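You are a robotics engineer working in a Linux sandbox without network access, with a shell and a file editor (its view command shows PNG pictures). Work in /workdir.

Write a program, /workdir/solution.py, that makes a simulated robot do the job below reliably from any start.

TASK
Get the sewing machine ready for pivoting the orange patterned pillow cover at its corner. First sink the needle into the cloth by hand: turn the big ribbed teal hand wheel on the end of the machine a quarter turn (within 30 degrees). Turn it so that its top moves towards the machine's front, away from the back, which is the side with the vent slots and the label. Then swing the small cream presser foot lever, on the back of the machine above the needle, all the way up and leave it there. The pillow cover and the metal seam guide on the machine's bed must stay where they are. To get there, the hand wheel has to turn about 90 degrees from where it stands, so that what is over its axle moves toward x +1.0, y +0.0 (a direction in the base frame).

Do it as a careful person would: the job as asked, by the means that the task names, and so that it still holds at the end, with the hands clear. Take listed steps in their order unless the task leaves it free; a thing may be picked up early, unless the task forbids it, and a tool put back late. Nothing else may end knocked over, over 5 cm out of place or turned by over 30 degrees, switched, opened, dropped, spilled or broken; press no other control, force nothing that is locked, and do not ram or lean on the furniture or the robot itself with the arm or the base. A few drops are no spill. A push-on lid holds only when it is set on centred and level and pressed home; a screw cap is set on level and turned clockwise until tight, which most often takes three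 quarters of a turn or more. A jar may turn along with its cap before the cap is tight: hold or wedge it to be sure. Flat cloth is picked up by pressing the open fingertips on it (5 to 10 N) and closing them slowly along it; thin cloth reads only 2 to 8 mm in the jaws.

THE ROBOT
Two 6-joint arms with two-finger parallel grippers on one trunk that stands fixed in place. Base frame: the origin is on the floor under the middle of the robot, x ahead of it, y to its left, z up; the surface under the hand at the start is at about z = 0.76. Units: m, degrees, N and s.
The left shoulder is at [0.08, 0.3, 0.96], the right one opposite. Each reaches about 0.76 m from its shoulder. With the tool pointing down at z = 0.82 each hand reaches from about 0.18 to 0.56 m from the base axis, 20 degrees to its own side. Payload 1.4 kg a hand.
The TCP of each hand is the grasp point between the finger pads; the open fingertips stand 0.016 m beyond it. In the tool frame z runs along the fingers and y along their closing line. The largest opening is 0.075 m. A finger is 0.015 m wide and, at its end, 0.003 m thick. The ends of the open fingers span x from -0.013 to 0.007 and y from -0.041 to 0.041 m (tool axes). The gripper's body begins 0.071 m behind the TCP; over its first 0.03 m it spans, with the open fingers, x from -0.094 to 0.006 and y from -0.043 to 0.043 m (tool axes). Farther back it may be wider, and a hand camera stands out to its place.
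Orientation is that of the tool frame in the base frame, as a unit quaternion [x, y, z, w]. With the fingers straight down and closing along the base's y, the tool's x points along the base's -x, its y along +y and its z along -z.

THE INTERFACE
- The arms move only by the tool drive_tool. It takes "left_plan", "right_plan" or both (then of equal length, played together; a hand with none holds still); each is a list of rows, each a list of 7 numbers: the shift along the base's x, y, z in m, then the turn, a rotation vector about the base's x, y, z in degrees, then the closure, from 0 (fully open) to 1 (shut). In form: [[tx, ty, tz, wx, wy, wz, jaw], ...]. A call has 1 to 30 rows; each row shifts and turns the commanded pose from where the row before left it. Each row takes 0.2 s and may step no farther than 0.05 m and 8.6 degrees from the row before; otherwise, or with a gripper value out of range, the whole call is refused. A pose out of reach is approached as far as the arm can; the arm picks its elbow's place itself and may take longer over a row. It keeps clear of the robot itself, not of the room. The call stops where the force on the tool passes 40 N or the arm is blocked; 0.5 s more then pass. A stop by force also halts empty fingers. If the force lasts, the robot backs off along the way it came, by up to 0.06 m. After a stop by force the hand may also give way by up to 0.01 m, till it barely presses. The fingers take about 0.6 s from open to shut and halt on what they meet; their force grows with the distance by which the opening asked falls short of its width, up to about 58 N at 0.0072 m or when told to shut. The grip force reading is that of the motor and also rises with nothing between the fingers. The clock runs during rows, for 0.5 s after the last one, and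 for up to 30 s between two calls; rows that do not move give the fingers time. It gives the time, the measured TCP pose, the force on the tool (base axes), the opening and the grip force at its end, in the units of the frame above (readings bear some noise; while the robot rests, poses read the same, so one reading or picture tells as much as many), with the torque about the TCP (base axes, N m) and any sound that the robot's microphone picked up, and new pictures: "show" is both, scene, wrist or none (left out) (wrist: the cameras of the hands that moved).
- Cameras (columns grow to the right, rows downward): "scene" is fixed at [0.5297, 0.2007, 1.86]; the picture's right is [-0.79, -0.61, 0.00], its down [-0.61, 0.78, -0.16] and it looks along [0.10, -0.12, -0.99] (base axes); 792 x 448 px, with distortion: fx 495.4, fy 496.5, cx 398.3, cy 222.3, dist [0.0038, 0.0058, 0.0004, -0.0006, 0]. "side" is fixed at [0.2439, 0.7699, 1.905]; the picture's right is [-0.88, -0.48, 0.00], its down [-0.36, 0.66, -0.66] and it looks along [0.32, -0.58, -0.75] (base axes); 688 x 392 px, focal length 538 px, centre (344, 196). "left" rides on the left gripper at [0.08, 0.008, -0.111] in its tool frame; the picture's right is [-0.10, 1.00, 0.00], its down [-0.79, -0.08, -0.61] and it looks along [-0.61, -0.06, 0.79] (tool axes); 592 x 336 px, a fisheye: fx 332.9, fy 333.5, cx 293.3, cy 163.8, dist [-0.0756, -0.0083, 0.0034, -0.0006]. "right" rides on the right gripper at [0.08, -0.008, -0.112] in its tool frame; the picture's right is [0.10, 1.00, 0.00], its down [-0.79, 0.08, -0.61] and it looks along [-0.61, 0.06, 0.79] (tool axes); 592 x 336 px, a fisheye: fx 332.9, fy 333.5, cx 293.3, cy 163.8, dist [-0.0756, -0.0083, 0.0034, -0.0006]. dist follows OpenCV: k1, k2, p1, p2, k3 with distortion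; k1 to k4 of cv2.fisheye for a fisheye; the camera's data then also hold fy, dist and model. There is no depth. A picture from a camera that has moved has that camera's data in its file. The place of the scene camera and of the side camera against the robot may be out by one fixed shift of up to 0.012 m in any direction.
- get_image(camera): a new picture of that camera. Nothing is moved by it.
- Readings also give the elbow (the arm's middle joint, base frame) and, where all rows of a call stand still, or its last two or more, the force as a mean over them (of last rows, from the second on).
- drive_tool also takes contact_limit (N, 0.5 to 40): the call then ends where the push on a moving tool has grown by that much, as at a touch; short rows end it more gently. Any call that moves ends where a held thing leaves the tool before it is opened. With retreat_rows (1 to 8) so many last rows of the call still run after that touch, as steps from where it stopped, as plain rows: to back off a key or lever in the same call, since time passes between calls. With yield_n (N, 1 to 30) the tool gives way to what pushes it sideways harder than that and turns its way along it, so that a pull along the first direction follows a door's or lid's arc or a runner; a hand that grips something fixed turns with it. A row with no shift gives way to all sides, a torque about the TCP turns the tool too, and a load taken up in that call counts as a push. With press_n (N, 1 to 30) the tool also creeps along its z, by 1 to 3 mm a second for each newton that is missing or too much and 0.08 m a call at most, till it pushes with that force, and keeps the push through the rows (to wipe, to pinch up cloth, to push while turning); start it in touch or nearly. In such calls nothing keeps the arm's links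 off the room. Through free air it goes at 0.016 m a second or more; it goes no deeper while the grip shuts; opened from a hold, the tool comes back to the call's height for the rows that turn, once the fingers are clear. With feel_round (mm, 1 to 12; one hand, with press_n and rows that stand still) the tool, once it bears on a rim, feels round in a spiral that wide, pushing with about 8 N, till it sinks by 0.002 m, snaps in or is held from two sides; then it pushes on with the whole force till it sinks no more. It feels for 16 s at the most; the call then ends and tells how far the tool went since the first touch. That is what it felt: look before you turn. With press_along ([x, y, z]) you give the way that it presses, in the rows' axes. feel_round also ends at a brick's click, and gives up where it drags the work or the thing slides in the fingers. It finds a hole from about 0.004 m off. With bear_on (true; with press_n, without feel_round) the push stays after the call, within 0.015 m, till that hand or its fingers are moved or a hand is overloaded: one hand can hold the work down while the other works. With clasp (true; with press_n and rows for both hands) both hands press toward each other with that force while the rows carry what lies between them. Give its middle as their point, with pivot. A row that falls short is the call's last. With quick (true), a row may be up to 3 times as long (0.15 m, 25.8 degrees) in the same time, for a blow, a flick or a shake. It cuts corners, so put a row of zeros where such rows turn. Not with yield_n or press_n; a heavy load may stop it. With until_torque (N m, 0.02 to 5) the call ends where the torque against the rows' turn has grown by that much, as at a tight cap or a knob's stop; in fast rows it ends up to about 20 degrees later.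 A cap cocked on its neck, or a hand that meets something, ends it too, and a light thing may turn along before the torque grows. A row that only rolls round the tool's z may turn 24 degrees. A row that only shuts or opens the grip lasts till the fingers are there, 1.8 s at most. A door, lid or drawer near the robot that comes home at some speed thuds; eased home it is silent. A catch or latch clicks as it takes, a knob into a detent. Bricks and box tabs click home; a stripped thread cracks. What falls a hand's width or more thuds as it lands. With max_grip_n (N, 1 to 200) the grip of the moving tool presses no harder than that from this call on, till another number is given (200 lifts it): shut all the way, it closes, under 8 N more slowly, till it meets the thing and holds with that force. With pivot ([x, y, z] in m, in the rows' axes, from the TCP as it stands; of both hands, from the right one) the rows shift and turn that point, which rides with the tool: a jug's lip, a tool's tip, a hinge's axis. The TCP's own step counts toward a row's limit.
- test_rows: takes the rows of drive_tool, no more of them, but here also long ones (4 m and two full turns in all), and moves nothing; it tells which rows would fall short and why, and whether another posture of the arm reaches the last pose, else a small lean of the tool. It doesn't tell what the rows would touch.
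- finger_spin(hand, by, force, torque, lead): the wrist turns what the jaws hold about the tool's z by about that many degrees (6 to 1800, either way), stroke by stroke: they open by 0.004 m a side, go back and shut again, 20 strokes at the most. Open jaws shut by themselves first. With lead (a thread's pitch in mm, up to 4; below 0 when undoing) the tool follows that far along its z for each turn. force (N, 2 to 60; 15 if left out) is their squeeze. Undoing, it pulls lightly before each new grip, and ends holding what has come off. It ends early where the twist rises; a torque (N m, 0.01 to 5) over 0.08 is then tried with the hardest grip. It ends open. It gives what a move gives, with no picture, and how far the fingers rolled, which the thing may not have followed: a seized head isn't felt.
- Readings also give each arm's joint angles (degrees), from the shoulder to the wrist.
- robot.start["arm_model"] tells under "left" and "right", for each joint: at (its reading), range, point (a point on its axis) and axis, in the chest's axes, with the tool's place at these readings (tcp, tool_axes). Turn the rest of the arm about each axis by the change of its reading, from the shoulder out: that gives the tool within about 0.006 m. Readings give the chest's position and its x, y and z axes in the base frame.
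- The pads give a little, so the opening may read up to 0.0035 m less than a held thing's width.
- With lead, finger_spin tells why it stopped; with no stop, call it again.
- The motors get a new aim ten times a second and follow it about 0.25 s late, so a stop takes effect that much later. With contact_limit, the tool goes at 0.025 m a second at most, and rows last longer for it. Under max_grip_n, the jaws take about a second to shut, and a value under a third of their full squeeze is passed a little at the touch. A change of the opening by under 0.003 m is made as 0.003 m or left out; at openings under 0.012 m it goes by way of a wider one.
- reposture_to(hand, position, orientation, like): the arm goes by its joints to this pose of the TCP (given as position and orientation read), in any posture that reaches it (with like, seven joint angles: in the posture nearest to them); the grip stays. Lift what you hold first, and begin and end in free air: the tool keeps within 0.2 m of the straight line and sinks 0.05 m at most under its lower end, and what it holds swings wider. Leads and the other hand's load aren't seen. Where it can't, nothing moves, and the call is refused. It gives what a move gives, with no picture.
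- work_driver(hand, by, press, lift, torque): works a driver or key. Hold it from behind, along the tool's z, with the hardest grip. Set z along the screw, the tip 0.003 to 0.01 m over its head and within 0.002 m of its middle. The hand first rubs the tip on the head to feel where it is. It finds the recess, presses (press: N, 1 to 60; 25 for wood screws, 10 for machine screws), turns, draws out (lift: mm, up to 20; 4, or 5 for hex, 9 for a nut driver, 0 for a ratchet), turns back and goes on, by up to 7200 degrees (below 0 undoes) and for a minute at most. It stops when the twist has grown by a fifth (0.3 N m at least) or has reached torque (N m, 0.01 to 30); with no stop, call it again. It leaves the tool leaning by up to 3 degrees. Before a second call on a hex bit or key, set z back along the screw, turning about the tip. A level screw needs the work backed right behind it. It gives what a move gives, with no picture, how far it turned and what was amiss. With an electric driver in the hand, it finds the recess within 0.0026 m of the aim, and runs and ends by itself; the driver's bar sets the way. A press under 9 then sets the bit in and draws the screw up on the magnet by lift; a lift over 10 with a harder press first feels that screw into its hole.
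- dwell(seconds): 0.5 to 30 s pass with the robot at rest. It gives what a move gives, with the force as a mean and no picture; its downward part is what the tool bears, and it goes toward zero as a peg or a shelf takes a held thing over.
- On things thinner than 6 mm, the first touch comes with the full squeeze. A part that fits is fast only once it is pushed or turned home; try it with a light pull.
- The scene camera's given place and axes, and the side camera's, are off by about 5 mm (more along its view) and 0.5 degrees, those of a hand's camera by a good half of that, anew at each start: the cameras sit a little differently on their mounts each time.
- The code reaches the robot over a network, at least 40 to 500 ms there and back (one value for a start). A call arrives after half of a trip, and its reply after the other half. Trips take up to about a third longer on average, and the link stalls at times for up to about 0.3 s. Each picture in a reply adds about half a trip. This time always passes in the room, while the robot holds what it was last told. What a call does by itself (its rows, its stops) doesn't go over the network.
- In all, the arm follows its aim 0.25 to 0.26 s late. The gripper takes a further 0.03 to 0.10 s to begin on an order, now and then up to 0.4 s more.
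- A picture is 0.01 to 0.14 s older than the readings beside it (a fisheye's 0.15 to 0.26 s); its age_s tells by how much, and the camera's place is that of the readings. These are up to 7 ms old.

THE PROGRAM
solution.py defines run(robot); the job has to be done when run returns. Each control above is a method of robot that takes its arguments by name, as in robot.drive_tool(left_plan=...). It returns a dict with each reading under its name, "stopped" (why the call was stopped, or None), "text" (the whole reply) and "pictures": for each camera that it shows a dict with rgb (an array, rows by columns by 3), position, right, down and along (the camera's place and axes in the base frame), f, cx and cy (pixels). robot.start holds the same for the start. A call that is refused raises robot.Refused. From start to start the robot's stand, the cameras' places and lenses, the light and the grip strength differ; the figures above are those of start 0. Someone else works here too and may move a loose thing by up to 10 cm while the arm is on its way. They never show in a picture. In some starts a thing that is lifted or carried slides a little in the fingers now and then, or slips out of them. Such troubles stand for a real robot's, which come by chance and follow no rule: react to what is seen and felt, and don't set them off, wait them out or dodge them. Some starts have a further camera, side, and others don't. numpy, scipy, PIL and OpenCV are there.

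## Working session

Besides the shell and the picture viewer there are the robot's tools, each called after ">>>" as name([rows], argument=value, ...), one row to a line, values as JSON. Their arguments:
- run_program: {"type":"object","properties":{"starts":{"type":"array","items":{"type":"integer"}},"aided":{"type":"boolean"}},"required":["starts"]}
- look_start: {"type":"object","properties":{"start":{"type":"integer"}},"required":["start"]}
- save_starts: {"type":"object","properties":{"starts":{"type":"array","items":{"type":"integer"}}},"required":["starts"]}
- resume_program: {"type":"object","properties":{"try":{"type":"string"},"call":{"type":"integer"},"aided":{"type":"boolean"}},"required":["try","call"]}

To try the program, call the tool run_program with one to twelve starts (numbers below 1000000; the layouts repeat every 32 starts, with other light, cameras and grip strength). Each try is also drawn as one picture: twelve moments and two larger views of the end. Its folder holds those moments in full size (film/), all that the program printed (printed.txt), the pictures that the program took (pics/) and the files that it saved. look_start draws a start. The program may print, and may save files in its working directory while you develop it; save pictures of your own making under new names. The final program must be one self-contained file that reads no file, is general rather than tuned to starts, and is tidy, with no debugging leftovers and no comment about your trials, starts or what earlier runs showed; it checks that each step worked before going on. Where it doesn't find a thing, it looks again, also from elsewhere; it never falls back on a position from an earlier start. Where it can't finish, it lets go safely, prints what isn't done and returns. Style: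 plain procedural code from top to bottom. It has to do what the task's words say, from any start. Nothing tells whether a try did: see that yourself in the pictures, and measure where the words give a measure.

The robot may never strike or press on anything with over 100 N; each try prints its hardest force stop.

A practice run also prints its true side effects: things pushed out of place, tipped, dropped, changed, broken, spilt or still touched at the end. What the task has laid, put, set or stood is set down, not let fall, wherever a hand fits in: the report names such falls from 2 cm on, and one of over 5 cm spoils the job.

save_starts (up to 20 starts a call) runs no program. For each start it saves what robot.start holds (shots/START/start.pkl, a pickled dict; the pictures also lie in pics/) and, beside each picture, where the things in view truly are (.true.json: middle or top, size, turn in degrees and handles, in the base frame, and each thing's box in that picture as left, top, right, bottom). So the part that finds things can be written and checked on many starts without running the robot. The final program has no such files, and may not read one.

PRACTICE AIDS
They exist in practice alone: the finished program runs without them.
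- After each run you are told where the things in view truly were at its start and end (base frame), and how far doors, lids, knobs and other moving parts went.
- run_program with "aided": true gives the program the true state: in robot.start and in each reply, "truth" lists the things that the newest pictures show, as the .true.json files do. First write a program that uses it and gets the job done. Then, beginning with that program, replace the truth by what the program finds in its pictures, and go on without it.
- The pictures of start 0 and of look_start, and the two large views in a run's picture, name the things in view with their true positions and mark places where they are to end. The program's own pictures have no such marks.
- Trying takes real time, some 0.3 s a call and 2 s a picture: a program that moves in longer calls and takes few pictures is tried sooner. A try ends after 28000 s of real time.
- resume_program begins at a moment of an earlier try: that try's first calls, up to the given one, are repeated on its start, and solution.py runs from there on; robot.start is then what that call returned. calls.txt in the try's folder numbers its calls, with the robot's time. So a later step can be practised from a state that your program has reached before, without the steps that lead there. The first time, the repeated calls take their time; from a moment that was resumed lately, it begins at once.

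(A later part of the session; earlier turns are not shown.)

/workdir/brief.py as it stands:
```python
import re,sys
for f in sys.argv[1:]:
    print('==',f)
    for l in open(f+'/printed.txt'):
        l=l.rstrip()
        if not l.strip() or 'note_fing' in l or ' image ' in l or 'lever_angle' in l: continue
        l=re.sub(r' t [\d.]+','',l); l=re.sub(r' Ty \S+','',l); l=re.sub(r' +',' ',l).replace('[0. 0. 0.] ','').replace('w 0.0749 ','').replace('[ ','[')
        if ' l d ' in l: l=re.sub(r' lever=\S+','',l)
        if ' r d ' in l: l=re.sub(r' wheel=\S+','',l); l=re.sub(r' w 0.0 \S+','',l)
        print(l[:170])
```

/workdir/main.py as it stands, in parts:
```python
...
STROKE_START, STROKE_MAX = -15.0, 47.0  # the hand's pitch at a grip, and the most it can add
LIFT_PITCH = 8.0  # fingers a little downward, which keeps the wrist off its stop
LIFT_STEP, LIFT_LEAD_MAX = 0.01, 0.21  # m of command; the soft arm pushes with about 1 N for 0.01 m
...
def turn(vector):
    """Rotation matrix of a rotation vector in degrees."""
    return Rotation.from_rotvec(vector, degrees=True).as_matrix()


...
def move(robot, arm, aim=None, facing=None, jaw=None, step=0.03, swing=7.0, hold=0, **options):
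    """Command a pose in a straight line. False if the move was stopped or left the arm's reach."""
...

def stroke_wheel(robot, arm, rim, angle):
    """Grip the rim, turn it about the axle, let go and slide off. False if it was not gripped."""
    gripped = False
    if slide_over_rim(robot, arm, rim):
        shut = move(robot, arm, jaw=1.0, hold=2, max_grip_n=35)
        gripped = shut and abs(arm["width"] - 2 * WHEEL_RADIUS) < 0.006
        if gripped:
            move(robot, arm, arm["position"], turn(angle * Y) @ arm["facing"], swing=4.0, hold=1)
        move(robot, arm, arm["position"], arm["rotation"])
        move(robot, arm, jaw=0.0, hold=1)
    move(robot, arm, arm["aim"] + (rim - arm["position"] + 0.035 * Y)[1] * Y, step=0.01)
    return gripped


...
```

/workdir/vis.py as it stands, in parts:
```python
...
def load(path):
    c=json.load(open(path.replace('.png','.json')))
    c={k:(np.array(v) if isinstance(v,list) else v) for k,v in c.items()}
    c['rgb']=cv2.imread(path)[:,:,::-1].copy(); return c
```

>>> run_program(starts=[27], aided=true)

```text
start 27: the program ran to its end; ended at 247 s after 8 calls; force stops 0; side effects: foot lever was not taken as far as it goes; picture: runs/016_start27/film.png
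truly, at the start (base frame, m): hand wheel middle [0.742, 0.16, 1.006], turned to 0.0 degrees (shut 0.0, open 360.0); presser foot lever middle [0.681, -0.16, 0.957], turned to -0.0 degrees (shut 0.0, open 70.0); pillow front panel middle [0.655, -0.239, 0.792], its own corners [[0.755, -0.363, 0.761], [0.767, -0.138, 0.843], [0.59, -0.092, 0.767], [0.656, -0.254, 0.766]], 71% lying open; magnetic seam guide middle [0.742, -0.126, 0.846], turned 90.0 degrees; thread spool middle [0.304, 0.31, 0.802], turned 90.0 degrees; thread spool middle [0.304, 0.258, 0.802], turned 90.0 degrees; thread spool middle [0.304, 0.362, 0.802], turned 90.0 degrees; thread spool middle [0.304, 0.206, 0.802], turned 90.0 degrees; thread spool middle [0.256, 0.31, 0.802], turned 90.0 degrees; practice square middle [0.5, 0.34, 0.76], its own corners [[0.565, 0.275, 0.76], [0.565, 0.405, 0.76], [0.435, 0.405, 0.76], [0.435, 0.275, 0.76]], 100% lying open; thread rack middle [0.28, 0.31, 0.788], turned 90.0 degrees; thread spool middle [0.304, 0.414, 0.802], turned 90.0 degrees; thread spool middle [0.256, 0.258, 0.802], turned 90.0 degrees; thread spool middle [0.256, 0.362, 0.802], turned 90.0 degrees; thread spool middle [0.256, 0.206, 0.802], turned 90.0 degrees; thread spool middle [0.256, 0.414, 0.802], turned 90.0 degrees
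truly, at the end (base frame, m): hand wheel middle [0.742, 0.16, 1.006], turned to 0.0 degrees (shut 0.0, open 360.0); presser foot lever middle [0.681, -0.16, 0.957], turned to -0.0 degrees (shut 0.0, open 70.0); pillow front panel middle [0.655, -0.239, 0.792], its own corners [[0.755, -0.363, 0.761], [0.767, -0.138, 0.843], [0.59, -0.092, 0.767], [0.656, -0.254, 0.766]], 71% lying open; magnetic seam guide middle [0.742, -0.126, 0.846], turned 90.0 degrees; thread spool middle [0.304, 0.31, 0.802], turned 90.0 degrees; thread spool middle [0.304, 0.258, 0.802], turned 90.0 degrees; thread spool middle [0.304, 0.362, 0.802], turned 90.0 degrees; thread spool middle [0.304, 0.206, 0.802], turned 90.0 degrees; thread spool middle [0.256, 0.31, 0.802], turned 90.0 degrees; practice square middle [0.5, 0.34, 0.76], its own corners [[0.565, 0.275, 0.76], [0.565, 0.405, 0.76], [0.435, 0.405, 0.76], [0.435, 0.275, 0.76]], 100% lying open; thread rack middle [0.28, 0.31, 0.788], turned 90.0 degrees; thread spool middle [0.304, 0.414, 0.802], turned 90.0 degrees; thread spool middle [0.256, 0.258, 0.802], turned 90.0 degrees; thread spool middle [0.256, 0.362, 0.802], turned 90.0 degrees; thread spool middle [0.256, 0.206, 0.802], turned 90.0 degrees; thread spool middle [0.256, 0.414, 0.802], turned 90.0 degrees
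truly, parts that move: hand wheel turns from 0 (shut) to 360 (open) degrees: 0 at the start, 0 to 0 on the way, 0 at the end; presser foot lever turns from 0 (shut) to 70 (open) degrees: -0 at the start, -0 to -0 on the way, -0 at the end
```

```bash
cd /workdir && cp final_candidate.py solution.py && cmp solution.py runs/013_start27/solution.py && echo restored
```

```text
restored
```

```bash
cd /workdir && cat > t22.py <<'EOF'
import pickle, sys, numpy as np
for d in sys.argv[1:]:
    L = pickle.load(open(d + '/log.pkl', 'rb')); n = 0; last = {}
    print('==', d)
    for k, a, r in L:
        if k not in ('drive', 'image', 'start'): continue
        n += k != 'start'
        for t in r.get('truth', []):
            if t['name'] in ('pillow front panel', 'sewing machine', 'sewing machine cord', 'magnetic seam guide'):
                v = {x: t[x] for x in t if x in ('middle', 'corners', 'own_corners') or 'corner' in x}
                flat = np.concatenate([np.ravel(x) for x in v.values()])
                if t['name'] not in last or np.abs(flat - last[t['name']]).max() > 0.0004:
                    print(n, k, list(a)[0] if a else '', t['name'], v); last[t['name']] = flat
EOF
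python3 t22.py runs/015_start27 runs/011_start8 runs/011_start4 | cut -c1-260
```

```text
== runs/015_start27
0 start  pillow front panel {'corners': [[0.617, -0.362, 0.766], [0.755, -0.363, 0.761], [0.767, -0.138, 0.843], [0.59, -0.092, 0.767]], 'own_corners': [[0.755, -0.363, 0.761], [0.767, -0.138, 0.843], [0.59, -0.092, 0.767], [0.656, -0.254, 0.766]]}Traceback (most recent call last):
  File "/workdir/t22.py", line 11, in <module>
    flat = np.concatenate([np.ravel(x) for x in v.values()])
ValueError: need at least one array to concatenate
```

```bash
cd /workdir && cat > t22.py <<'EOF'
import pickle, sys, numpy as np
for d in sys.argv[1:]:
    L = pickle.load(open(d + '/log.pkl', 'rb')); n = 0; last = {}; seen = {}
    print('==', d)
    for k, a, r in L:
        if k not in ('drive', 'image', 'start'): continue
        n += k != 'start'
        for t in r.get('truth', []):
            if t['name'] in ('pillow front panel', 'sewing machine', 'sewing machine cord', 'magnetic seam guide'):
                v = t.get('own_corners') or [x for key, x in t.items() if key in ('middle', 'position', 'centre', 'center', 'top', 'at')]
                if not len(v): print(t); sys.exit()
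                flat = np.ravel(v)
                if t['name'] not in last or np.abs(flat - last[t['name']]).max() > 0.0004:
                    print(n, '(last seen', seen.get(t['name']), ')', k, list(a)[0] if a else '', t['name'], v); last[t['name']] = flat
                seen[t['name']] = n
EOF
python3 t22.py runs/015_start27 runs/011_start8 runs/011_start4 | cut -c1-260
```

```text
== runs/015_start27
0 (last seen None ) start  pillow front panel [[0.755, -0.363, 0.761], [0.767, -0.138, 0.843], [0.59, -0.092, 0.767], [0.656, -0.254, 0.766]]
0 (last seen None ) start  magnetic seam guide [[0.742, -0.126, 0.846]]
1 (last seen None ) drive left_plan sewing machine cord [[0.569, -0.256, 0.772]]
9 (last seen None ) drive left_plan sewing machine [[0.767, -0.039, 0.931]]
29 (last seen 28 ) drive left_plan sewing machine [[0.768, -0.039, 0.931]]
30 (last seen 29 ) drive left_plan pillow front panel [[0.755, -0.363, 0.761], [0.765, -0.138, 0.845], [0.589, -0.092, 0.768], [0.656, -0.254, 0.766]]
30 (last seen 29 ) drive left_plan magnetic seam guide [[0.74, -0.126, 0.847]]
30 (last seen 29 ) drive left_plan sewing machine [[0.764, -0.039, 0.933]]
31 (last seen 30 ) drive left_plan pillow front panel [[0.755, -0.363, 0.761], [0.767, -0.138, 0.843], [0.589, -0.092, 0.768], [0.656, -0.254, 0.766]]
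31 (last seen 30 ) drive left_plan magnetic seam guide [[0.742, -0.126, 0.846]]
31 (last seen 30 ) drive left_plan sewing machine [[0.767, -0.039, 0.931]]
58 (last seen 57 ) drive left_plan pillow front panel [[0.755, -0.363, 0.761], [0.765, -0.138, 0.845], [0.589, -0.092, 0.768], [0.656, -0.254, 0.766]]
58 (last seen 57 ) drive left_plan magnetic seam guide [[0.74, -0.126, 0.847]]
58 (last seen 57 ) drive left_plan sewing machine [[0.764, -0.039, 0.933]]
59 (last seen 58 ) drive left_plan pillow front panel [[0.755, -0.363, 0.761], [0.767, -0.138, 0.843], [0.589, -0.092, 0.768], [0.656, -0.254, 0.766]]
59 (last seen 58 ) drive left_plan magnetic seam guide [[0.742, -0.126, 0.846]]
59 (last seen 58 ) drive left_plan sewing machine [[0.767, -0.039, 0.931]]
114 (last seen 113 ) drive right_plan pillow front panel [[0.755, -0.363, 0.761], [0.767, -0.138, 0.844], [0.589, -0.092, 0.768], [0.656, -0.254, 0.766]]
116 (last seen 115 ) drive right_plan pillow front panel [[0.755, -0.363, 0.761], [0.767, -0.138, 0.843], [0.589, -0.092, 0.768], [0.656, -0.254, 0.766]]
120 (last seen 119 ) drive right_plan sewing machine [[0.768, -0.039, 0.931]]
== runs/011_start8
0 (last seen None ) start  pillow front panel [[0.755, -0.363, 0.761], [0.767, -0.138, 0.843], [0.59, -0.092, 0.767], [0.656, -0.254, 0.766]]
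0 (last seen None ) start  magnetic seam guide [[0.742, -0.126, 0.846]]
1 (last seen None ) drive left_plan sewing machine cord [[0.569, -0.256, 0.772]]
7 (last seen None ) drive left_plan sewing machine [[0.767, -0.039, 0.931]]
26 (last seen 25 ) drive left_plan sewing machine [[0.768, -0.039, 0.931]]
27 (last seen 26 ) drive left_plan sewing machine [[0.767, -0.039, 0.931]]
42 (last seen 41 ) drive left_plan sewing machine [[0.768, -0.039, 0.931]]
43 (last seen 42 ) drive left_plan sewing machine [[0.767, -0.039, 0.931]]
74 (last seen 73 ) drive right_plan pillow front panel [[0.755, -0.363, 0.761], [0.767, -0.138, 0.844], [0.59, -0.092, 0.767], [0.656, -0.254, 0.766]]
75 (last seen 74 ) drive right_plan sewing machine [[0.768, -0.039, 0.931]]
76 (last seen 75 ) drive right_plan pillow front panel [[0.755, -0.363, 0.761], [0.767, -0.138, 0.843], [0.59, -0.092, 0.767], [0.656, -0.254, 0.766]]
== runs/011_start4
0 (last seen None ) start  pillow front panel [[0.705, -0.363, 0.761], [0.717, -0.138, 0.843], [0.54, -0.092, 0.767], [0.606, -0.254, 0.766]]
0 (last seen None ) start  magnetic seam guide [[0.692, -0.126, 0.846]]
0 (last seen None ) start  sewing machine cord [[0.519, -0.256, 0.772]]
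13 (last seen None ) drive left_plan sewing machine [[0.717, -0.039, 0.931]]
27 (last seen 26 ) drive left_plan sewing machine [[0.718, -0.039, 0.931]]
68 (last seen 67 ) drive right_plan pillow front panel [[0.705, -0.363, 0.761], [0.717, -0.138, 0.844], [0.54, -0.092, 0.767], [0.606, -0.254, 0.766]]
70 (last seen 69 ) drive right_plan pillow front panel [[0.705, -0.363, 0.761], [0.717, -0.138, 0.843], [0.54, -0.092, 0.767], [0.606, -0.254, 0.766]]
```

```bash
cd /workdir && python3 - <<'EOF'
s = open('main.py').read()
def rep(a, b):
    global s
    assert s.count(a) == 1, (s.count(a), a)
    s = s.replace(a, b)
rep('''            move(robot, arm, arm["position"], turn(angle * Y) @ arm["facing"], swing=4.0, hold=1)
''', '''            roll_with_wheel(robot, arm, angle)
''')
rep('''def stroke_wheel(robot, arm, rim, angle):
''', '''def roll_with_wheel(robot, arm, angle):
    """Turn in short parts, each about where the axle has led the hand, so as not to pull the machine."""
    parts = int(angle / STROKE_PART) + 1
    for _ in range(parts):
        if not move(robot, arm, arm["position"], turn(angle / parts * Y) @ arm["facing"], swing=4.0):
            break


def stroke_wheel(robot, arm, rim, angle):
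''')
rep('''LIFT_PITCH = 8.0''', '''STROKE_PART = 10.0
LIFT_PITCH = 8.0''')
open('main.py', 'w').write(s)
EOF
cat main.py wrap.txt > solution.py && python3 -c "import solution"
```

```text
(no output)
```

>>> run_program(starts=[27,4], aided=true)

```text
start 27: the program ran to its end; ended at 134 s after 105 calls; force stops 0; side effects: none; picture: runs/017_start27/film.png
truly, at the start (base frame, m): hand wheel middle [0.742, 0.16, 1.006], turned to 0.0 degrees (shut 0.0, open 360.0); presser foot lever middle [0.681, -0.16, 0.957], turned to -0.0 degrees (shut 0.0, open 70.0); pillow front panel middle [0.655, -0.239, 0.792], its own corners [[0.755, -0.363, 0.761], [0.767, -0.138, 0.843], [0.59, -0.092, 0.767], [0.656, -0.254, 0.766]], 71% lying open; magnetic seam guide middle [0.742, -0.126, 0.846], turned 90.0 degrees; thread spool middle [0.304, 0.31, 0.802], turned 90.0 degrees; thread spool middle [0.304, 0.258, 0.802], turned 90.0 degrees; thread spool middle [0.304, 0.362, 0.802], turned 90.0 degrees; thread spool middle [0.304, 0.206, 0.802], turned 90.0 degrees; thread spool middle [0.256, 0.31, 0.802], turned 90.0 degrees; practice square middle [0.5, 0.34, 0.76], its own corners [[0.565, 0.275, 0.76], [0.565, 0.405, 0.76], [0.435, 0.405, 0.76], [0.435, 0.275, 0.76]], 100% lying open; thread rack middle [0.28, 0.31, 0.788], turned 90.0 degrees; thread spool middle [0.304, 0.414, 0.802], turned 90.0 degrees; thread spool middle [0.256, 0.258, 0.802], turned 90.0 degrees; thread spool middle [0.256, 0.362, 0.802], turned 90.0 degrees; thread spool middle [0.256, 0.206, 0.802], turned 90.0 degrees; thread spool middle [0.256, 0.414, 0.802], turned 90.0 degrees
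truly, at the end (base frame, m): hand wheel middle [0.742, 0.16, 1.006], turned to 88.4 degrees (shut 0.0, open 360.0); presser foot lever middle [0.677, -0.16, 0.995], turned to 68.9 degrees (shut 0.0, open 70.0); pillow front panel middle [0.654, -0.239, 0.792], its own corners [[0.755, -0.363, 0.761], [0.767, -0.138, 0.843], [0.59, -0.092, 0.767], [0.656, -0.254, 0.766]], 71% lying open; magnetic seam guide middle [0.742, -0.126, 0.846], turned 90.0 degrees; sewing machine cord middle [0.569, -0.256, 0.772]; practice square middle [0.5, 0.34, 0.76], its own corners [[0.565, 0.275, 0.76], [0.565, 0.405, 0.76], [0.435, 0.405, 0.76], [0.435, 0.275, 0.76]], 100% lying open; presser foot middle [0.739, -0.149, 0.875], slid to 0.0059 (shut -0.002, open 0.006); carrying handle middle [0.715, -0.065, 1.06], turned to -0.0 degrees (shut 0.0, open 90.0); needle bar middle [0.749, -0.148, 0.877], slid to -0.0179 (shut -0.018, open 0.013); bobbin middle [0.715, 0.278, 0.769], turned -150.0 degrees; empty bobbin middle [0.715, 0.308, 0.769], turned -110.0 degrees; power switch middle [0.759, 0.15, 0.865], turned to 12.0 degrees (shut -12.0, open 12.0); bobbin middle [0.715, 0.338, 0.769], turned -70.0 degrees; bobbin tray middle [0.73, 0.32, 0.766], turned 90.0 degrees; empty bobbin middle [0.745, 0.278, 0.769], turned 90.0 degrees; bobbin middle [0.745, 0.308, 0.769], turned 130.0 degrees
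truly, parts that move: hand wheel turns from 0 (shut) to 360 (open) degrees: 0 at the start, 0 to 88.4 on the way, 88.4 at the end; presser foot lever turns from 0 (shut) to 70 (open) degrees: -0 at the start, -0 to 70 on the way, 68.9 at the end; power switch turns from -12 (shut) to 12 (open) degrees: 12 at the start, 12 to 12 on the way, 12 at the end; winder spindle turns from 0 (shut) to 360 (open) degrees: -0 at the start, -0 to -0 on the way, 0 at the end; stitch pattern dial turns from -60 (shut) to 60 (open) degrees: -60 at the start, -60 to -60 on the way, -60 at the end; stitch length dial turns from -90 (shut) to 90 (open) degrees: -30 at the start, -30 to -30 on the way, -30 at the end; carrying handle turns from 0 (shut) to 90 (open) degrees: -0 at the start, -0 to -0 on the way, -0 at the end; presser foot slides from -2 (shut) to 6 (open) mm: -0.9 at the start, -0.9 to 6 on the way, 5.9 at the end

start 4: the program ran to its end; ended at 105 s after 77 calls; force stops 0; side effects: none; picture: runs/017_start4/film.png
truly, at the start (base frame, m): hand wheel middle [0.692, 0.16, 1.006], turned to 0.0 degrees (shut 0.0, open 360.0); presser foot lever middle [0.631, -0.16, 0.957], turned to -0.0 degrees (shut 0.0, open 70.0); pillow front panel middle [0.605, -0.239, 0.792], its own corners [[0.705, -0.363, 0.761], [0.717, -0.138, 0.843], [0.54, -0.092, 0.767], [0.606, -0.254, 0.766]], 71% lying open; magnetic seam guide middle [0.692, -0.126, 0.846], turned 90.0 degrees; practice square middle [0.45, 0.34, 0.76], its own corners [[0.515, 0.275, 0.76], [0.515, 0.405, 0.76], [0.385, 0.405, 0.76], [0.385, 0.275, 0.76]], 100% lying open; sewing machine cord middle [0.519, -0.256, 0.772]; thread spool middle [0.254, 0.31, 0.802], turned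 90.0 degrees; thread spool middle [0.254, 0.258, 0.802], turned 90.0 degrees; thread spool middle [0.254, 0.362, 0.802], turned 90.0 degrees; thread spool middle [0.254, 0.206, 0.802], turned 90.0 degrees; thread spool middle [0.254, 0.414, 0.802], turned 90.0 degrees; thread rack middle [0.23, 0.31, 0.788], turned 90.0 degrees; thread spool middle [0.206, 0.31, 0.802], turned 90.0 degrees; thread spool middle [0.206, 0.258, 0.802], turned 90.0 degrees; thread spool middle [0.206, 0.362, 0.802], turned 90.0 degrees; thread spool middle [0.206, 0.206, 0.802], turned 90.0 degrees
truly, at the end (base frame, m): hand wheel middle [0.692, 0.16, 1.006], turned to 91.0 degrees (shut 0.0, open 360.0); presser foot lever middle [0.627, -0.16, 0.995], turned to 68.9 degrees (shut 0.0, open 70.0); pillow front panel middle [0.604, -0.239, 0.792], its own corners [[0.705, -0.363, 0.761], [0.717, -0.138, 0.843], [0.54, -0.092, 0.767], [0.606, -0.254, 0.766]], 71% lying open; magnetic seam guide middle [0.692, -0.126, 0.846], turned 90.0 degrees; sewing machine cord middle [0.519, -0.256, 0.772]; pillow back panel middle [0.606, -0.239, 0.792], its own corners [[0.707, -0.363, 0.76], [0.717, -0.138, 0.841], [0.541, -0.092, 0.767], [0.609, -0.254, 0.767]], 71% lying open; presser foot middle [0.689, -0.149, 0.875], slid to 0.0059 (shut -0.002, open 0.006); carrying handle middle [0.665, -0.065, 1.06], turned to -0.0 degrees (shut 0.0, open 90.0); needle bar middle [0.699, -0.148, 0.877], slid to -0.018 (shut -0.018, open 0.013); practice square middle [0.45, 0.34, 0.76], its own corners [[0.515, 0.275, 0.76], [0.515, 0.405, 0.76], [0.385, 0.405, 0.76], [0.385, 0.275, 0.76]], 100% lying open; thread tension dial middle [0.749, -0.195, 1.008], turned to -0.0 degrees (shut -80.0, open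 80.0); winder spindle middle [0.708, 0.096, 1.062], turned to 0.0 degrees (shut 0.0, open 360.0); sewing machine middle [0.718, -0.039, 0.931], turned 90.0 degrees; thread spool middle [0.254, 0.258, 0.802], turned 90.0 degrees; thread spool middle [0.254, 0.31, 0.802], turned 90.0 degrees; power switch middle [0.709, 0.15, 0.865], turned to 12.0 degrees (shut -12.0, open 12.0)
truly, parts that move: hand wheel turns from 0 (shut) to 360 (open) degrees: 0 at the start, -0.1 to 91 on the way, 91 at the end; presser foot lever turns from 0 (shut) to 70 (open) degrees: -0 at the start, -0 to 70 on the way, 68.9 at the end; winder spindle turns from 0 (shut) to 360 (open) degrees: -0 at the start, -0 to -0 on the way, 0 at the end; power switch turns from -12 (shut) to 12 (open) degrees: 12 at the start, 12 to 12 on the way, 12 at the end; stitch pattern dial turns from -60 (shut) to 60 (open) degrees: -60 at the start, -60 to -60 on the way, -60 at the end; stitch length dial turns from -90 (shut) to 90 (open) degrees: -30 at the start, -30 to -30 on the way, -30 at the end; carrying handle turns from 0 (shut) to 90 (open) degrees: -0 at the start, -0 to -0 on the way, -0 at the end; presser foot slides from -2 (shut) to 6 (open) mm: -0.9 at the start, -0.9 to 6 on the way, 5.9 at the end
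```

```bash
cd /workdir && cp final_candidate.py solution.py && for s in 27 4; do d=$(ls -d runs/*_start$s | tail -1); python3 margins.py $d | cut -c1-300; python3 brief.py $d | grep -E ' l d .*j 1.0'; python3 t22.py $d | cut -c1-200; done
```

```text
== runs/017_start27 ['The hand wheel is turned by 87 degrees.', 'The presser foot lever stands at 67 of 70 degrees.']
 tips [[0.56, 0.04], [0.56, 0.23], [0.56, 0.53], [0.51, 0.54], [0.57, 0.54]]
 machine [[744.0, 171.0, 1006.0], [744.0, 171.0, 1006.0]]
 wheel [(717, 171, 1030, 353), (716, 168, 1036, 354), (716, 169, 1038, 354), (716, 168, 1036, 38), (716, 169, 1038, 81)]
 lever [(711, -155, 982, -1), (711, -156, 983, -2), (713, -160, 984, 67)]
 grips [(0.0694, 34.4), (0.0693, 35.6)] maxF {'left': 13.6, 'right': 10.5}
 lead before snap 65, max 73; z before snap -7, top [14.4 15.1 15.8]
30 l d j 1.0 p [716.7 169.6 1039.3] F [1.8, 0.2, -0.5] w 0.0694 34.4 wheel=0.0
31 l d [1.5 1. -10.4] [-0. 9. 0.] j 1.0 p [719.1 170.6 1039.5] F [6.0, -0.6, -0.3] w 0.0694 34.4 wheel=7.5
32 l d [2.4 1. 0.2] [-0. 9. -0.] j 1.0 p [723. 171.2 1040. ] F [4.8, -0.4, -0.2] w 0.0694 34.7 wheel=16.0
33 l d [3.9 0.6 0.5] [-0. 9. 0.] j 1.0 p [728.4 171.8 1040.2] F [10.4, -2.5, 0.1] w 0.0694 34.1 wheel=25.7
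34 l d [5.4 0.6 0.2] [-0. 9. -0.] j 1.0 p [735.5 171.1 1039.8] F [-3.4, -1.4, 0.7] w 0.0694 34.0 wheel=35.3
35 l d [7.1 -0.7 -0.4] [-0. 9. -0.] j 1.0 p [746.9 169.8 1040.6] F [-9.4, -2.1, -1.1] w 0.0694 34.3 wheel=43.8
36 l d [11.4 -1.3 0.8] [1. -3. 1.] j 1.0 p [747.7 168.9 1040.8] F [6.7, -0.2, 1.7] w 0.0694 34.3 wheel=43.8
48 l d j 1.0 p [715.6 168.3 1037. ] F [-6.7, 2.0, 2.0] w 0.0693 35.6 wheel=43.7
49 l d [-2.4 1.8 7.7] [0. 9. -0.] j 1.0 p [718.2 168.6 1039.6] F [11.5, -2.2, -3.4] w 0.0693 35.6 wheel=52.3
50 l d [2.6 0.3 2.6] [0. 9. -0.] j 1.0 p [722.5 170.2 1040.3] F [9.8, -2.3, -2.7] w 0.0693 35.6 wheel=61.6
51 l d [4.3 1.6 0.7] [-0. 9. -0.] j 1.0 p [727.6 170.2 1040.1] F [5.0, -1.0, -3.2] w 0.0693 35.1 wheel=70.7
52 l d [5.1 0. -0.2] [-0. 9. 0.] j 1.0 p [734.3 169.7 1039.7] F [-1.4, -1.3, -4.4] w 0.0693 35.6 wheel=79.8
53 l d [6.7 -0.5 -0.4] [0. 9. -0.] j 1.0 p [744.2 168.7 1040.6] F [-8.0, -2.0, -5.7] w 0.0693 36.0 wheel=88.3
54 l d [9.9 -1. 0.9] [1. -3. 1.] j 1.0 p [745.1 168. 1041. ] F [13.0, -0.2, 3.9] w 0.0693 35.6 wheel=88.3
== runs/017_start27
0 (last seen None ) start  pillow front panel [[0.755, -0.363, 0.761], [0.767, -0.138, 0.843], [0.59, -0.092, 0.767], [0.656, -0.254, 0.766]]
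0 (last seen None ) start  magnetic seam guide [[0.742, -0.126, 0.846]]
1 (last seen None ) drive left_plan sewing machine cord [[0.569, -0.256, 0.772]]
9 (last seen None ) drive left_plan sewing machine [[0.767, -0.039, 0.931]]
83 (last seen 82 ) drive right_plan sewing machine [[0.768, -0.039, 0.931]]
92 (last seen 91 ) drive right_plan pillow front panel [[0.755, -0.363, 0.761], [0.767, -0.138, 0.844], [0.59, -0.092, 0.767], [0.656, -0.254, 0.766]]
93 (last seen 92 ) drive right_plan pillow front panel [[0.755, -0.363, 0.761], [0.767, -0.138, 0.843], [0.59, -0.092, 0.767], [0.656, -0.254, 0.766]]
== runs/017_start4 ['The hand wheel is turned by 90 degrees.', 'The presser foot lever stands at 68 of 70 degrees.']
 tips [[0.59, 0.2], [0.59, 0.48], [0.51, 0.52], [0.51, 0.52]]
 machine [[690.0, 153.0, 1006.0], [690.0, 153.0, 1006.0]]
 wheel [(721, 175, 983, 6), (724, 168, 985, 3), (723, 167, 986, 3), (723, 166, 985, 52), (723, 167, 985, 93)]
 lever [(675, -155, 972, -1), (673, -154, 973, -2), (675, -157, 973, 68)]
 grips [(0.0701, 35.4), (0.0699, 36.8)] maxF {'left': 11.8, 'right': 11.6}
 lead before snap 59, max 61; z before snap -12, top [13.6 14.4 14.8]
16 l d j 1.0 p [722.1 166.8 986.2] F [-2.6, 0.8, 1.0] w 0.0701 35.4 wheel=-0.1
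17 l d [-0.8 1.4 7.5] [-0. 9. 0.] j 1.0 p [720.6 167.2 984.9] F [-2.1, -0.2, -1.2] w 0.0701 35.7 wheel=9.5
18 l d [-1.5 0.4 -1.3] [-0. 9. -0.] j 1.0 p [718.2 166.6 985. ] F [-5.2, 1.6, -1.2] w 0.0701 35.3 wheel=18.9
19 l d [-2.4 -0.6 0.1] [-0. 9. 0.] j 1.0 p [715.5 166.9 985.2] F [-3.2, 1.3, -2.5] w 0.0701 35.9 wheel=28.5
20 l d [-2.7 0.3 0.2] [-0. 9. -0.] j 1.0 p [711.7 167.2 986.1] F [-6.4, 1.3, -1.1] w 0.0701 35.7 wheel=38.9
21 l d [-3.8 0.3 0.9] [-0. 9. -0.] j 1.0 p [706.1 168.1 988.5] F [-11.7, 1.0, -1.1] w 0.0701 35.1 wheel=49.0
22 l d [-5.6 0.9 2.4] [-1. 1. -1.] j 1.0 p [706. 168. 988.2] F [-7.1, -0.3, -1.3] w 0.0701 35.6 wheel=49.0
33 l d j 1.0 p [722.9 166.2 986.3] F [-6.4, 1.1, 2.9] w 0.0699 36.8 wheel=48.9
34 l d [-1.2 1.2 7.3] [0. 8. 0.] j 1.0 p [721.5 166.2 985.5] F [5.5, -0.5, -2.3] w 0.0699 36.4 wheel=56.4
35 l d [-1.4 0. -0.8] [0. 8. -0.] j 1.0 p [719.4 166. 984.5] F [-4.1, 1.4, -2.2] w 0.0699 35.3 wheel=64.9
36 l d [-2.1 -0.2 -1. ] [0. 8. -0.] j 1.0 p [717.4 166.2 984.2] F [-10.1, 1.4, -2.4] w 0.0699 36.0 wheel=72.9
37 l d [-2. 0.2 -0.3] [-0. 8. 0.] j 1.0 p [714.7 166.3 984.9] F [-7.5, 1.8, -0.7] w 0.0699 35.6 wheel=81.7
38 l d [-2.7 0.1 0.7] [0. 8. -0.] j 1.0 p [710.7 166.9 986.4] F [-10.5, 2.4, 0.5] w 0.0697 35.3 wheel=91.0
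39 l d [-4. 0.6 1.5] [-1. -0. -1.] j 1.0 p [710.4 166.8 986.7] F [4.1, -0.3, 1.9] w 0.0697 35.4 wheel=91.0
== runs/017_start4
0 (last seen None ) start  pillow front panel [[0.705, -0.363, 0.761], [0.717, -0.138, 0.843], [0.54, -0.092, 0.767], [0.606, -0.254, 0.766]]
0 (last seen None ) start  magnetic seam guide [[0.692, -0.126, 0.846]]
0 (last seen None ) start  sewing machine cord [[0.519, -0.256, 0.772]]
7 (last seen None ) drive left_plan sewing machine [[0.717, -0.039, 0.931]]
17 (last seen 16 ) drive left_plan sewing machine [[0.718, -0.039, 0.931]]
65 (last seen 64 ) drive right_plan pillow front panel [[0.705, -0.363, 0.761], [0.717, -0.138, 0.844], [0.54, -0.092, 0.767], [0.606, -0.254, 0.766]]
67 (last seen 66 ) drive right_plan pillow front panel [[0.705, -0.363, 0.761], [0.717, -0.138, 0.843], [0.54, -0.092, 0.767], [0.606, -0.254, 0.766]]
```

```bash
cd /workdir && sed -i 's/^STROKE_PART = 10.0$/STROKE_PART = 7.0  # degrees between two corrections of the hand'"'"'s place in a stroke/' main.py && cp main.py solution.py && cp main.py final_candidate2.py && python3 -c "import solution" && sed -n 34,43p solution.py && diff final_candidate.py solution.py
```

```text
LEVER_UP = 62.0  # least angle in a picture, which is good to a few degrees, that counts as up

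WHEEL_TURN = 90.0
STROKE_START, STROKE_MAX = -15.0, 47.0  # the hand's pitch at a grip, and the most it can add
STROKE_PART = 7.0  # degrees between two corrections of the hand's place in a stroke
LIFT_PITCH = 8.0  # fingers a little downward, which keeps the wrist off its stop
LIFT_STEP, LIFT_LEAD_MAX = 0.01, 0.21  # m of command; the soft arm pushes with about 1 N for 0.01 m
FREE_LEAD_MAX = np.array([0.012, 0.008, 0.022])  # m by which the command may lead a hand in free air
MAP_STEP, MAP_HALF = 0.0005, 240  # m a cell, and cells a side, of the map of the machine's back

37a38
> STROKE_PART = 7.0  # degrees between two corrections of the hand's place in a stroke
467a469,476
> def roll_with_wheel(robot, arm, angle):
>     """Turn in short parts, each about where the axle has led the hand, so as not to pull the machine."""
>     parts = int(angle / STROKE_PART) + 1
>     for _ in range(parts):
>         if not move(robot, arm, arm["position"], turn(angle / parts * Y) @ arm["facing"], swing=4.0):
>             break
> 
> 
475c484
<             move(robot, arm, arm["position"], turn(angle * Y) @ arm["facing"], swing=4.0, hold=1)
---
>             roll_with_wheel(robot, arm, angle)
```

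>>> run_program(starts=[43,45,46,47,48,49,50,51,1000,2001,30003,777777])

```text
start 43: the program ran to its end; ended at 92 s after 95 calls; force stops 0; side effects: none; picture: runs/018_start43/film.png
truly, at the start (base frame, m): hand wheel middle [0.742, 0.16, 1.006], turned to 0.0 degrees (shut 0.0, open 360.0); presser foot lever middle [0.681, -0.16, 0.957], turned to -0.0 degrees (shut 0.0, open 70.0); pillow front panel middle [0.655, -0.239, 0.792], its own corners [[0.755, -0.363, 0.761], [0.767, -0.138, 0.843], [0.59, -0.092, 0.767], [0.656, -0.254, 0.766]], 71% lying open; magnetic seam guide middle [0.742, -0.126, 0.846], turned 90.0 degrees; thread spool middle [0.304, 0.31, 0.802], turned 90.0 degrees; thread spool middle [0.304, 0.258, 0.802], turned 90.0 degrees; thread spool middle [0.304, 0.362, 0.802], turned 90.0 degrees; thread spool middle [0.304, 0.206, 0.802], turned 90.0 degrees; thread spool middle [0.256, 0.31, 0.802], turned 90.0 degrees; thread rack middle [0.28, 0.31, 0.788], turned 90.0 degrees; thread spool middle [0.256, 0.258, 0.802], turned 90.0 degrees; thread spool middle [0.304, 0.414, 0.802], turned 90.0 degrees; practice square middle [0.5, 0.34, 0.76], its own corners [[0.565, 0.275, 0.76], [0.565, 0.405, 0.76], [0.435, 0.405, 0.76], [0.435, 0.275, 0.76]], 100% lying open; thread spool middle [0.256, 0.362, 0.802], turned 90.0 degrees; thread spool middle [0.256, 0.206, 0.802], turned 90.0 degrees; thread spool middle [0.256, 0.414, 0.802], turned 90.0 degrees
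truly, at the end (base frame, m): hand wheel middle [0.742, 0.16, 1.006], turned to 88.9 degrees (shut 0.0, open 360.0); presser foot lever middle [0.677, -0.16, 0.995], turned to 68.9 degrees (shut 0.0, open 70.0); pillow front panel middle [0.654, -0.239, 0.792], its own corners [[0.755, -0.363, 0.761], [0.767, -0.138, 0.843], [0.59, -0.092, 0.767], [0.656, -0.254, 0.766]], 71% lying open; magnetic seam guide middle [0.742, -0.126, 0.846], turned 90.0 degrees; sewing machine cord middle [0.569, -0.256, 0.772]; presser foot middle [0.739, -0.149, 0.875], slid to 0.0059 (shut -0.002, open 0.006); carrying handle middle [0.715, -0.065, 1.06], turned to -0.0 degrees (shut 0.0, open 90.0); needle bar middle [0.749, -0.148, 0.877], slid to -0.0179 (shut -0.018, open 0.013); thread tension dial middle [0.799, -0.195, 1.008], turned to -0.0 degrees (shut -80.0, open 80.0); practice square middle [0.5, 0.34, 0.76], its own corners [[0.565, 0.275, 0.76], [0.565, 0.405, 0.76], [0.435, 0.405, 0.76], [0.435, 0.275, 0.76]], 100% lying open; winder spindle middle [0.758, 0.096, 1.062], turned to -0.0 degrees (shut 0.0, open 360.0); sewing machine middle [0.768, -0.039, 0.931], turned 90.0 degrees; power switch middle [0.759, 0.15, 0.865], turned to 12.0 degrees (shut -12.0, open 12.0); thread spool middle [0.728, 0.028, 1.082], turned 90.0 degrees; thread spool middle [0.304, 0.258, 0.802], turned 90.0 degrees; thread spool middle [0.304, 0.31, 0.802], turned 90.0 degrees
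truly, parts that move: hand wheel turns from 0 (shut) to 360 (open) degrees: 0 at the start, 0 to 88.9 on the way, 88.9 at the end; presser foot lever turns from 0 (shut) to 70 (open) degrees: -0 at the start, -0 to 70 on the way, 68.9 at the end; winder spindle turns from 0 (shut) to 360 (open) degrees: -0 at the start, -0 to -0 on the way, -0 at the end; power switch turns from -12 (shut) to 12 (open) degrees: 12 at the start, 12 to 12 on the way, 12 at the end; stitch pattern dial turns from -60 (shut) to 60 (open) degrees: -60 at the start, -60 to -60 on the way, -60 at the end; stitch length dial turns from -90 (shut) to 90 (open) degrees: -30 at the start, -30 to -30 on the way, -30 at the end; carrying handle turns from 0 (shut) to 90 (open) degrees: -0 at the start, -0 to -0 on the way, -0 at the end; presser foot slides from -2 (shut) to 6 (open) mm: -0.9 at the start, -0.9 to 6 on the way, 5.9 at the end
The hand wheel is turned by 88 degrees.
The presser foot lever stands at 67 of 70 degrees.

start 45: the program ran to its end; ended at 151 s after 113 calls; force stops 0; side effects: none; picture: runs/018_start45/film.png
truly, at the start (base frame, m): hand wheel middle [0.692, 0.16, 1.006], turned to 0.0 degrees (shut 0.0, open 360.0); presser foot lever middle [0.631, -0.16, 0.957], turned to -0.0 degrees (shut 0.0, open 70.0); pillow front panel middle [0.605, -0.239, 0.792], its own corners [[0.705, -0.363, 0.761], [0.717, -0.138, 0.843], [0.54, -0.092, 0.767], [0.606, -0.254, 0.766]], 71% lying open; magnetic seam guide middle [0.692, -0.126, 0.846], turned 90.0 degrees; practice square middle [0.45, 0.34, 0.76], its own corners [[0.515, 0.275, 0.76], [0.515, 0.405, 0.76], [0.385, 0.405, 0.76], [0.385, 0.275, 0.76]], 100% lying open; thread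 spool middle [0.254, 0.31, 0.802], turned 90.0 degrees; thread spool middle [0.254, 0.258, 0.802], turned 90.0 degrees; sewing machine cord middle [0.519, -0.256, 0.772]; thread spool middle [0.254, 0.362, 0.802], turned 90.0 degrees; thread spool middle [0.254, 0.206, 0.802], turned 90.0 degrees; thread spool middle [0.254, 0.414, 0.802], turned 90.0 degrees; thread rack middle [0.23, 0.31, 0.788], turned 90.0 degrees; thread spool middle [0.206, 0.31, 0.802], turned 90.0 degrees; thread spool middle [0.206, 0.258, 0.802], turned 90.0 degrees; thread spool middle [0.206, 0.362, 0.802], turned 90.0 degrees; thread spool middle [0.206, 0.206, 0.802], turned 90.0 degrees
truly, at the end (base frame, m): hand wheel middle [0.692, 0.16, 1.006], turned to 90.6 degrees (shut 0.0, open 360.0); presser foot lever middle [0.627, -0.16, 0.995], turned to 68.9 degrees (shut 0.0, open 70.0); pillow front panel middle [0.604, -0.239, 0.792], its own corners [[0.705, -0.363, 0.761], [0.717, -0.138, 0.843], [0.54, -0.092, 0.767], [0.606, -0.254, 0.766]], 71% lying open; magnetic seam guide middle [0.692, -0.126, 0.846], turned 90.0 degrees; sewing machine cord middle [0.519, -0.256, 0.772]; pillow back panel middle [0.606, -0.239, 0.792], its own corners [[0.707, -0.363, 0.76], [0.717, -0.138, 0.841], [0.541, -0.092, 0.767], [0.609, -0.254, 0.767]], 71% lying open; presser foot middle [0.689, -0.149, 0.875], slid to 0.0059 (shut -0.002, open 0.006); needle bar middle [0.699, -0.148, 0.877], slid to -0.018 (shut -0.018, open 0.013); carrying handle middle [0.665, -0.065, 1.06], turned to -0.0 degrees (shut 0.0, open 90.0); practice square middle [0.45, 0.34, 0.76], its own corners [[0.515, 0.275, 0.76], [0.515, 0.405, 0.76], [0.385, 0.405, 0.76], [0.385, 0.275, 0.76]], 100% lying open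; thread tension dial middle [0.749, -0.195, 1.008], turned to -0.0 degrees (shut -80.0, open 80.0); winder spindle middle [0.708, 0.096, 1.062], turned to 0.0 degrees (shut 0.0, open 360.0); sewing machine middle [0.718, -0.039, 0.931], turned 90.0 degrees; power switch middle [0.709, 0.15, 0.865], turned to 12.0 degrees (shut -12.0, open 12.0); thread spool middle [0.678, 0.028, 1.082], turned 90.0 degrees; thread spool middle [0.254, 0.258, 0.802], turned 90.0 degrees
truly, parts that move: hand wheel turns from 0 (shut) to 360 (open) degrees: 0 at the start, -0.5 to 90.6 on the way, 90.6 at the end; presser foot lever turns from 0 (shut) to 70 (open) degrees: -0 at the start, -0 to 70 on the way, 68.9 at the end; winder spindle turns from 0 (shut) to 360 (open) degrees: -0 at the start, -0 to -0 on the way, 0 at the end; power switch turns from -12 (shut) to 12 (open) degrees: 12 at the start, 12 to 12 on the way, 12 at the end; stitch pattern dial turns from -60 (shut) to 60 (open) degrees: -60 at the start, -60 to -60 on the way, -60 at the end; stitch length dial turns from -90 (shut) to 90 (open) degrees: -30 at the start, -30 to -30 on the way, -30 at the end; carrying handle turns from 0 (shut) to 90 (open) degrees: -0 at the start, -0 to -0 on the way, -0 at the end; presser foot slides from -2 (shut) to 6 (open) mm: -0.9 at the start, -0.9 to 6 on the way, 5.9 at the end
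The hand wheel is turned by 90 degrees.
The presser foot lever stands at 69 of 70 degrees.

start 46: the program ran to its end; ended at 136 s after 124 calls; force stops 0; side effects: none; picture: runs/018_start46/film.png
truly, at the start (base frame, m): hand wheel middle [0.742, 0.16, 1.006], turned to 0.0 degrees (shut 0.0, open 360.0); presser foot lever middle [0.681, -0.16, 0.957], turned to -0.0 degrees (shut 0.0, open 70.0); pillow front panel middle [0.655, -0.239, 0.792], its own corners [[0.755, -0.363, 0.761], [0.767, -0.138, 0.843], [0.59, -0.092, 0.767], [0.656, -0.254, 0.766]], 71% lying open; magnetic seam guide middle [0.742, -0.126, 0.846], turned 90.0 degrees; thread spool middle [0.304, 0.31, 0.802], turned 90.0 degrees; thread spool middle [0.304, 0.258, 0.802], turned 90.0 degrees; thread spool middle [0.304, 0.362, 0.802], turned 90.0 degrees; thread spool middle [0.304, 0.206, 0.802], turned 90.0 degrees; thread spool middle [0.256, 0.31, 0.802], turned 90.0 degrees; thread rack middle [0.28, 0.31, 0.788], turned 90.0 degrees; practice square middle [0.5, 0.34, 0.76], its own corners [[0.565, 0.275, 0.76], [0.565, 0.405, 0.76], [0.435, 0.405, 0.76], [0.435, 0.275, 0.76]], 100% lying open; thread spool middle [0.256, 0.258, 0.802], turned 90.0 degrees; thread spool middle [0.304, 0.414, 0.802], turned 90.0 degrees; thread spool middle [0.256, 0.362, 0.802], turned 90.0 degrees; thread spool middle [0.256, 0.206, 0.802], turned 90.0 degrees; thread spool middle [0.256, 0.414, 0.802], turned 90.0 degrees
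truly, at the end (base frame, m): hand wheel middle [0.742, 0.16, 1.006], turned to 87.5 degrees (shut 0.0, open 360.0); presser foot lever middle [0.677, -0.16, 0.995], turned to 68.9 degrees (shut 0.0, open 70.0); pillow front panel middle [0.654, -0.239, 0.792], its own corners [[0.755, -0.363, 0.761], [0.767, -0.138, 0.843], [0.59, -0.092, 0.767], [0.656, -0.254, 0.766]], 71% lying open; magnetic seam guide middle [0.742, -0.126, 0.846], turned 90.0 degrees; sewing machine cord middle [0.569, -0.256, 0.772]; pillow back panel middle [0.656, -0.239, 0.792], its own corners [[0.757, -0.363, 0.76], [0.767, -0.138, 0.841], [0.591, -0.092, 0.767], [0.659, -0.254, 0.767]], 71% lying open; practice square middle [0.5, 0.34, 0.76], its own corners [[0.565, 0.275, 0.76], [0.565, 0.405, 0.76], [0.435, 0.405, 0.76], [0.435, 0.275, 0.76]], 100% lying open; presser foot middle [0.739, -0.149, 0.875], slid to 0.0059 (shut -0.002, open 0.006); carrying handle middle [0.715, -0.065, 1.06], turned to -0.0 degrees (shut 0.0, open 90.0); needle bar middle [0.749, -0.148, 0.877], slid to -0.0178 (shut -0.018, open 0.013); bobbin middle [0.715, 0.278, 0.769], turned -150.0 degrees; power switch middle [0.759, 0.15, 0.865], turned to 12.0 degrees (shut -12.0, open 12.0); empty bobbin middle [0.715, 0.308, 0.769], turned -110.0 degrees; bobbin middle [0.715, 0.338, 0.769], turned -70.0 degrees; bobbin tray middle [0.73, 0.32, 0.766], turned 90.0 degrees; winder spindle middle [0.758, 0.096, 1.062], turned to 0.0 degrees (shut 0.0, open 360.0)
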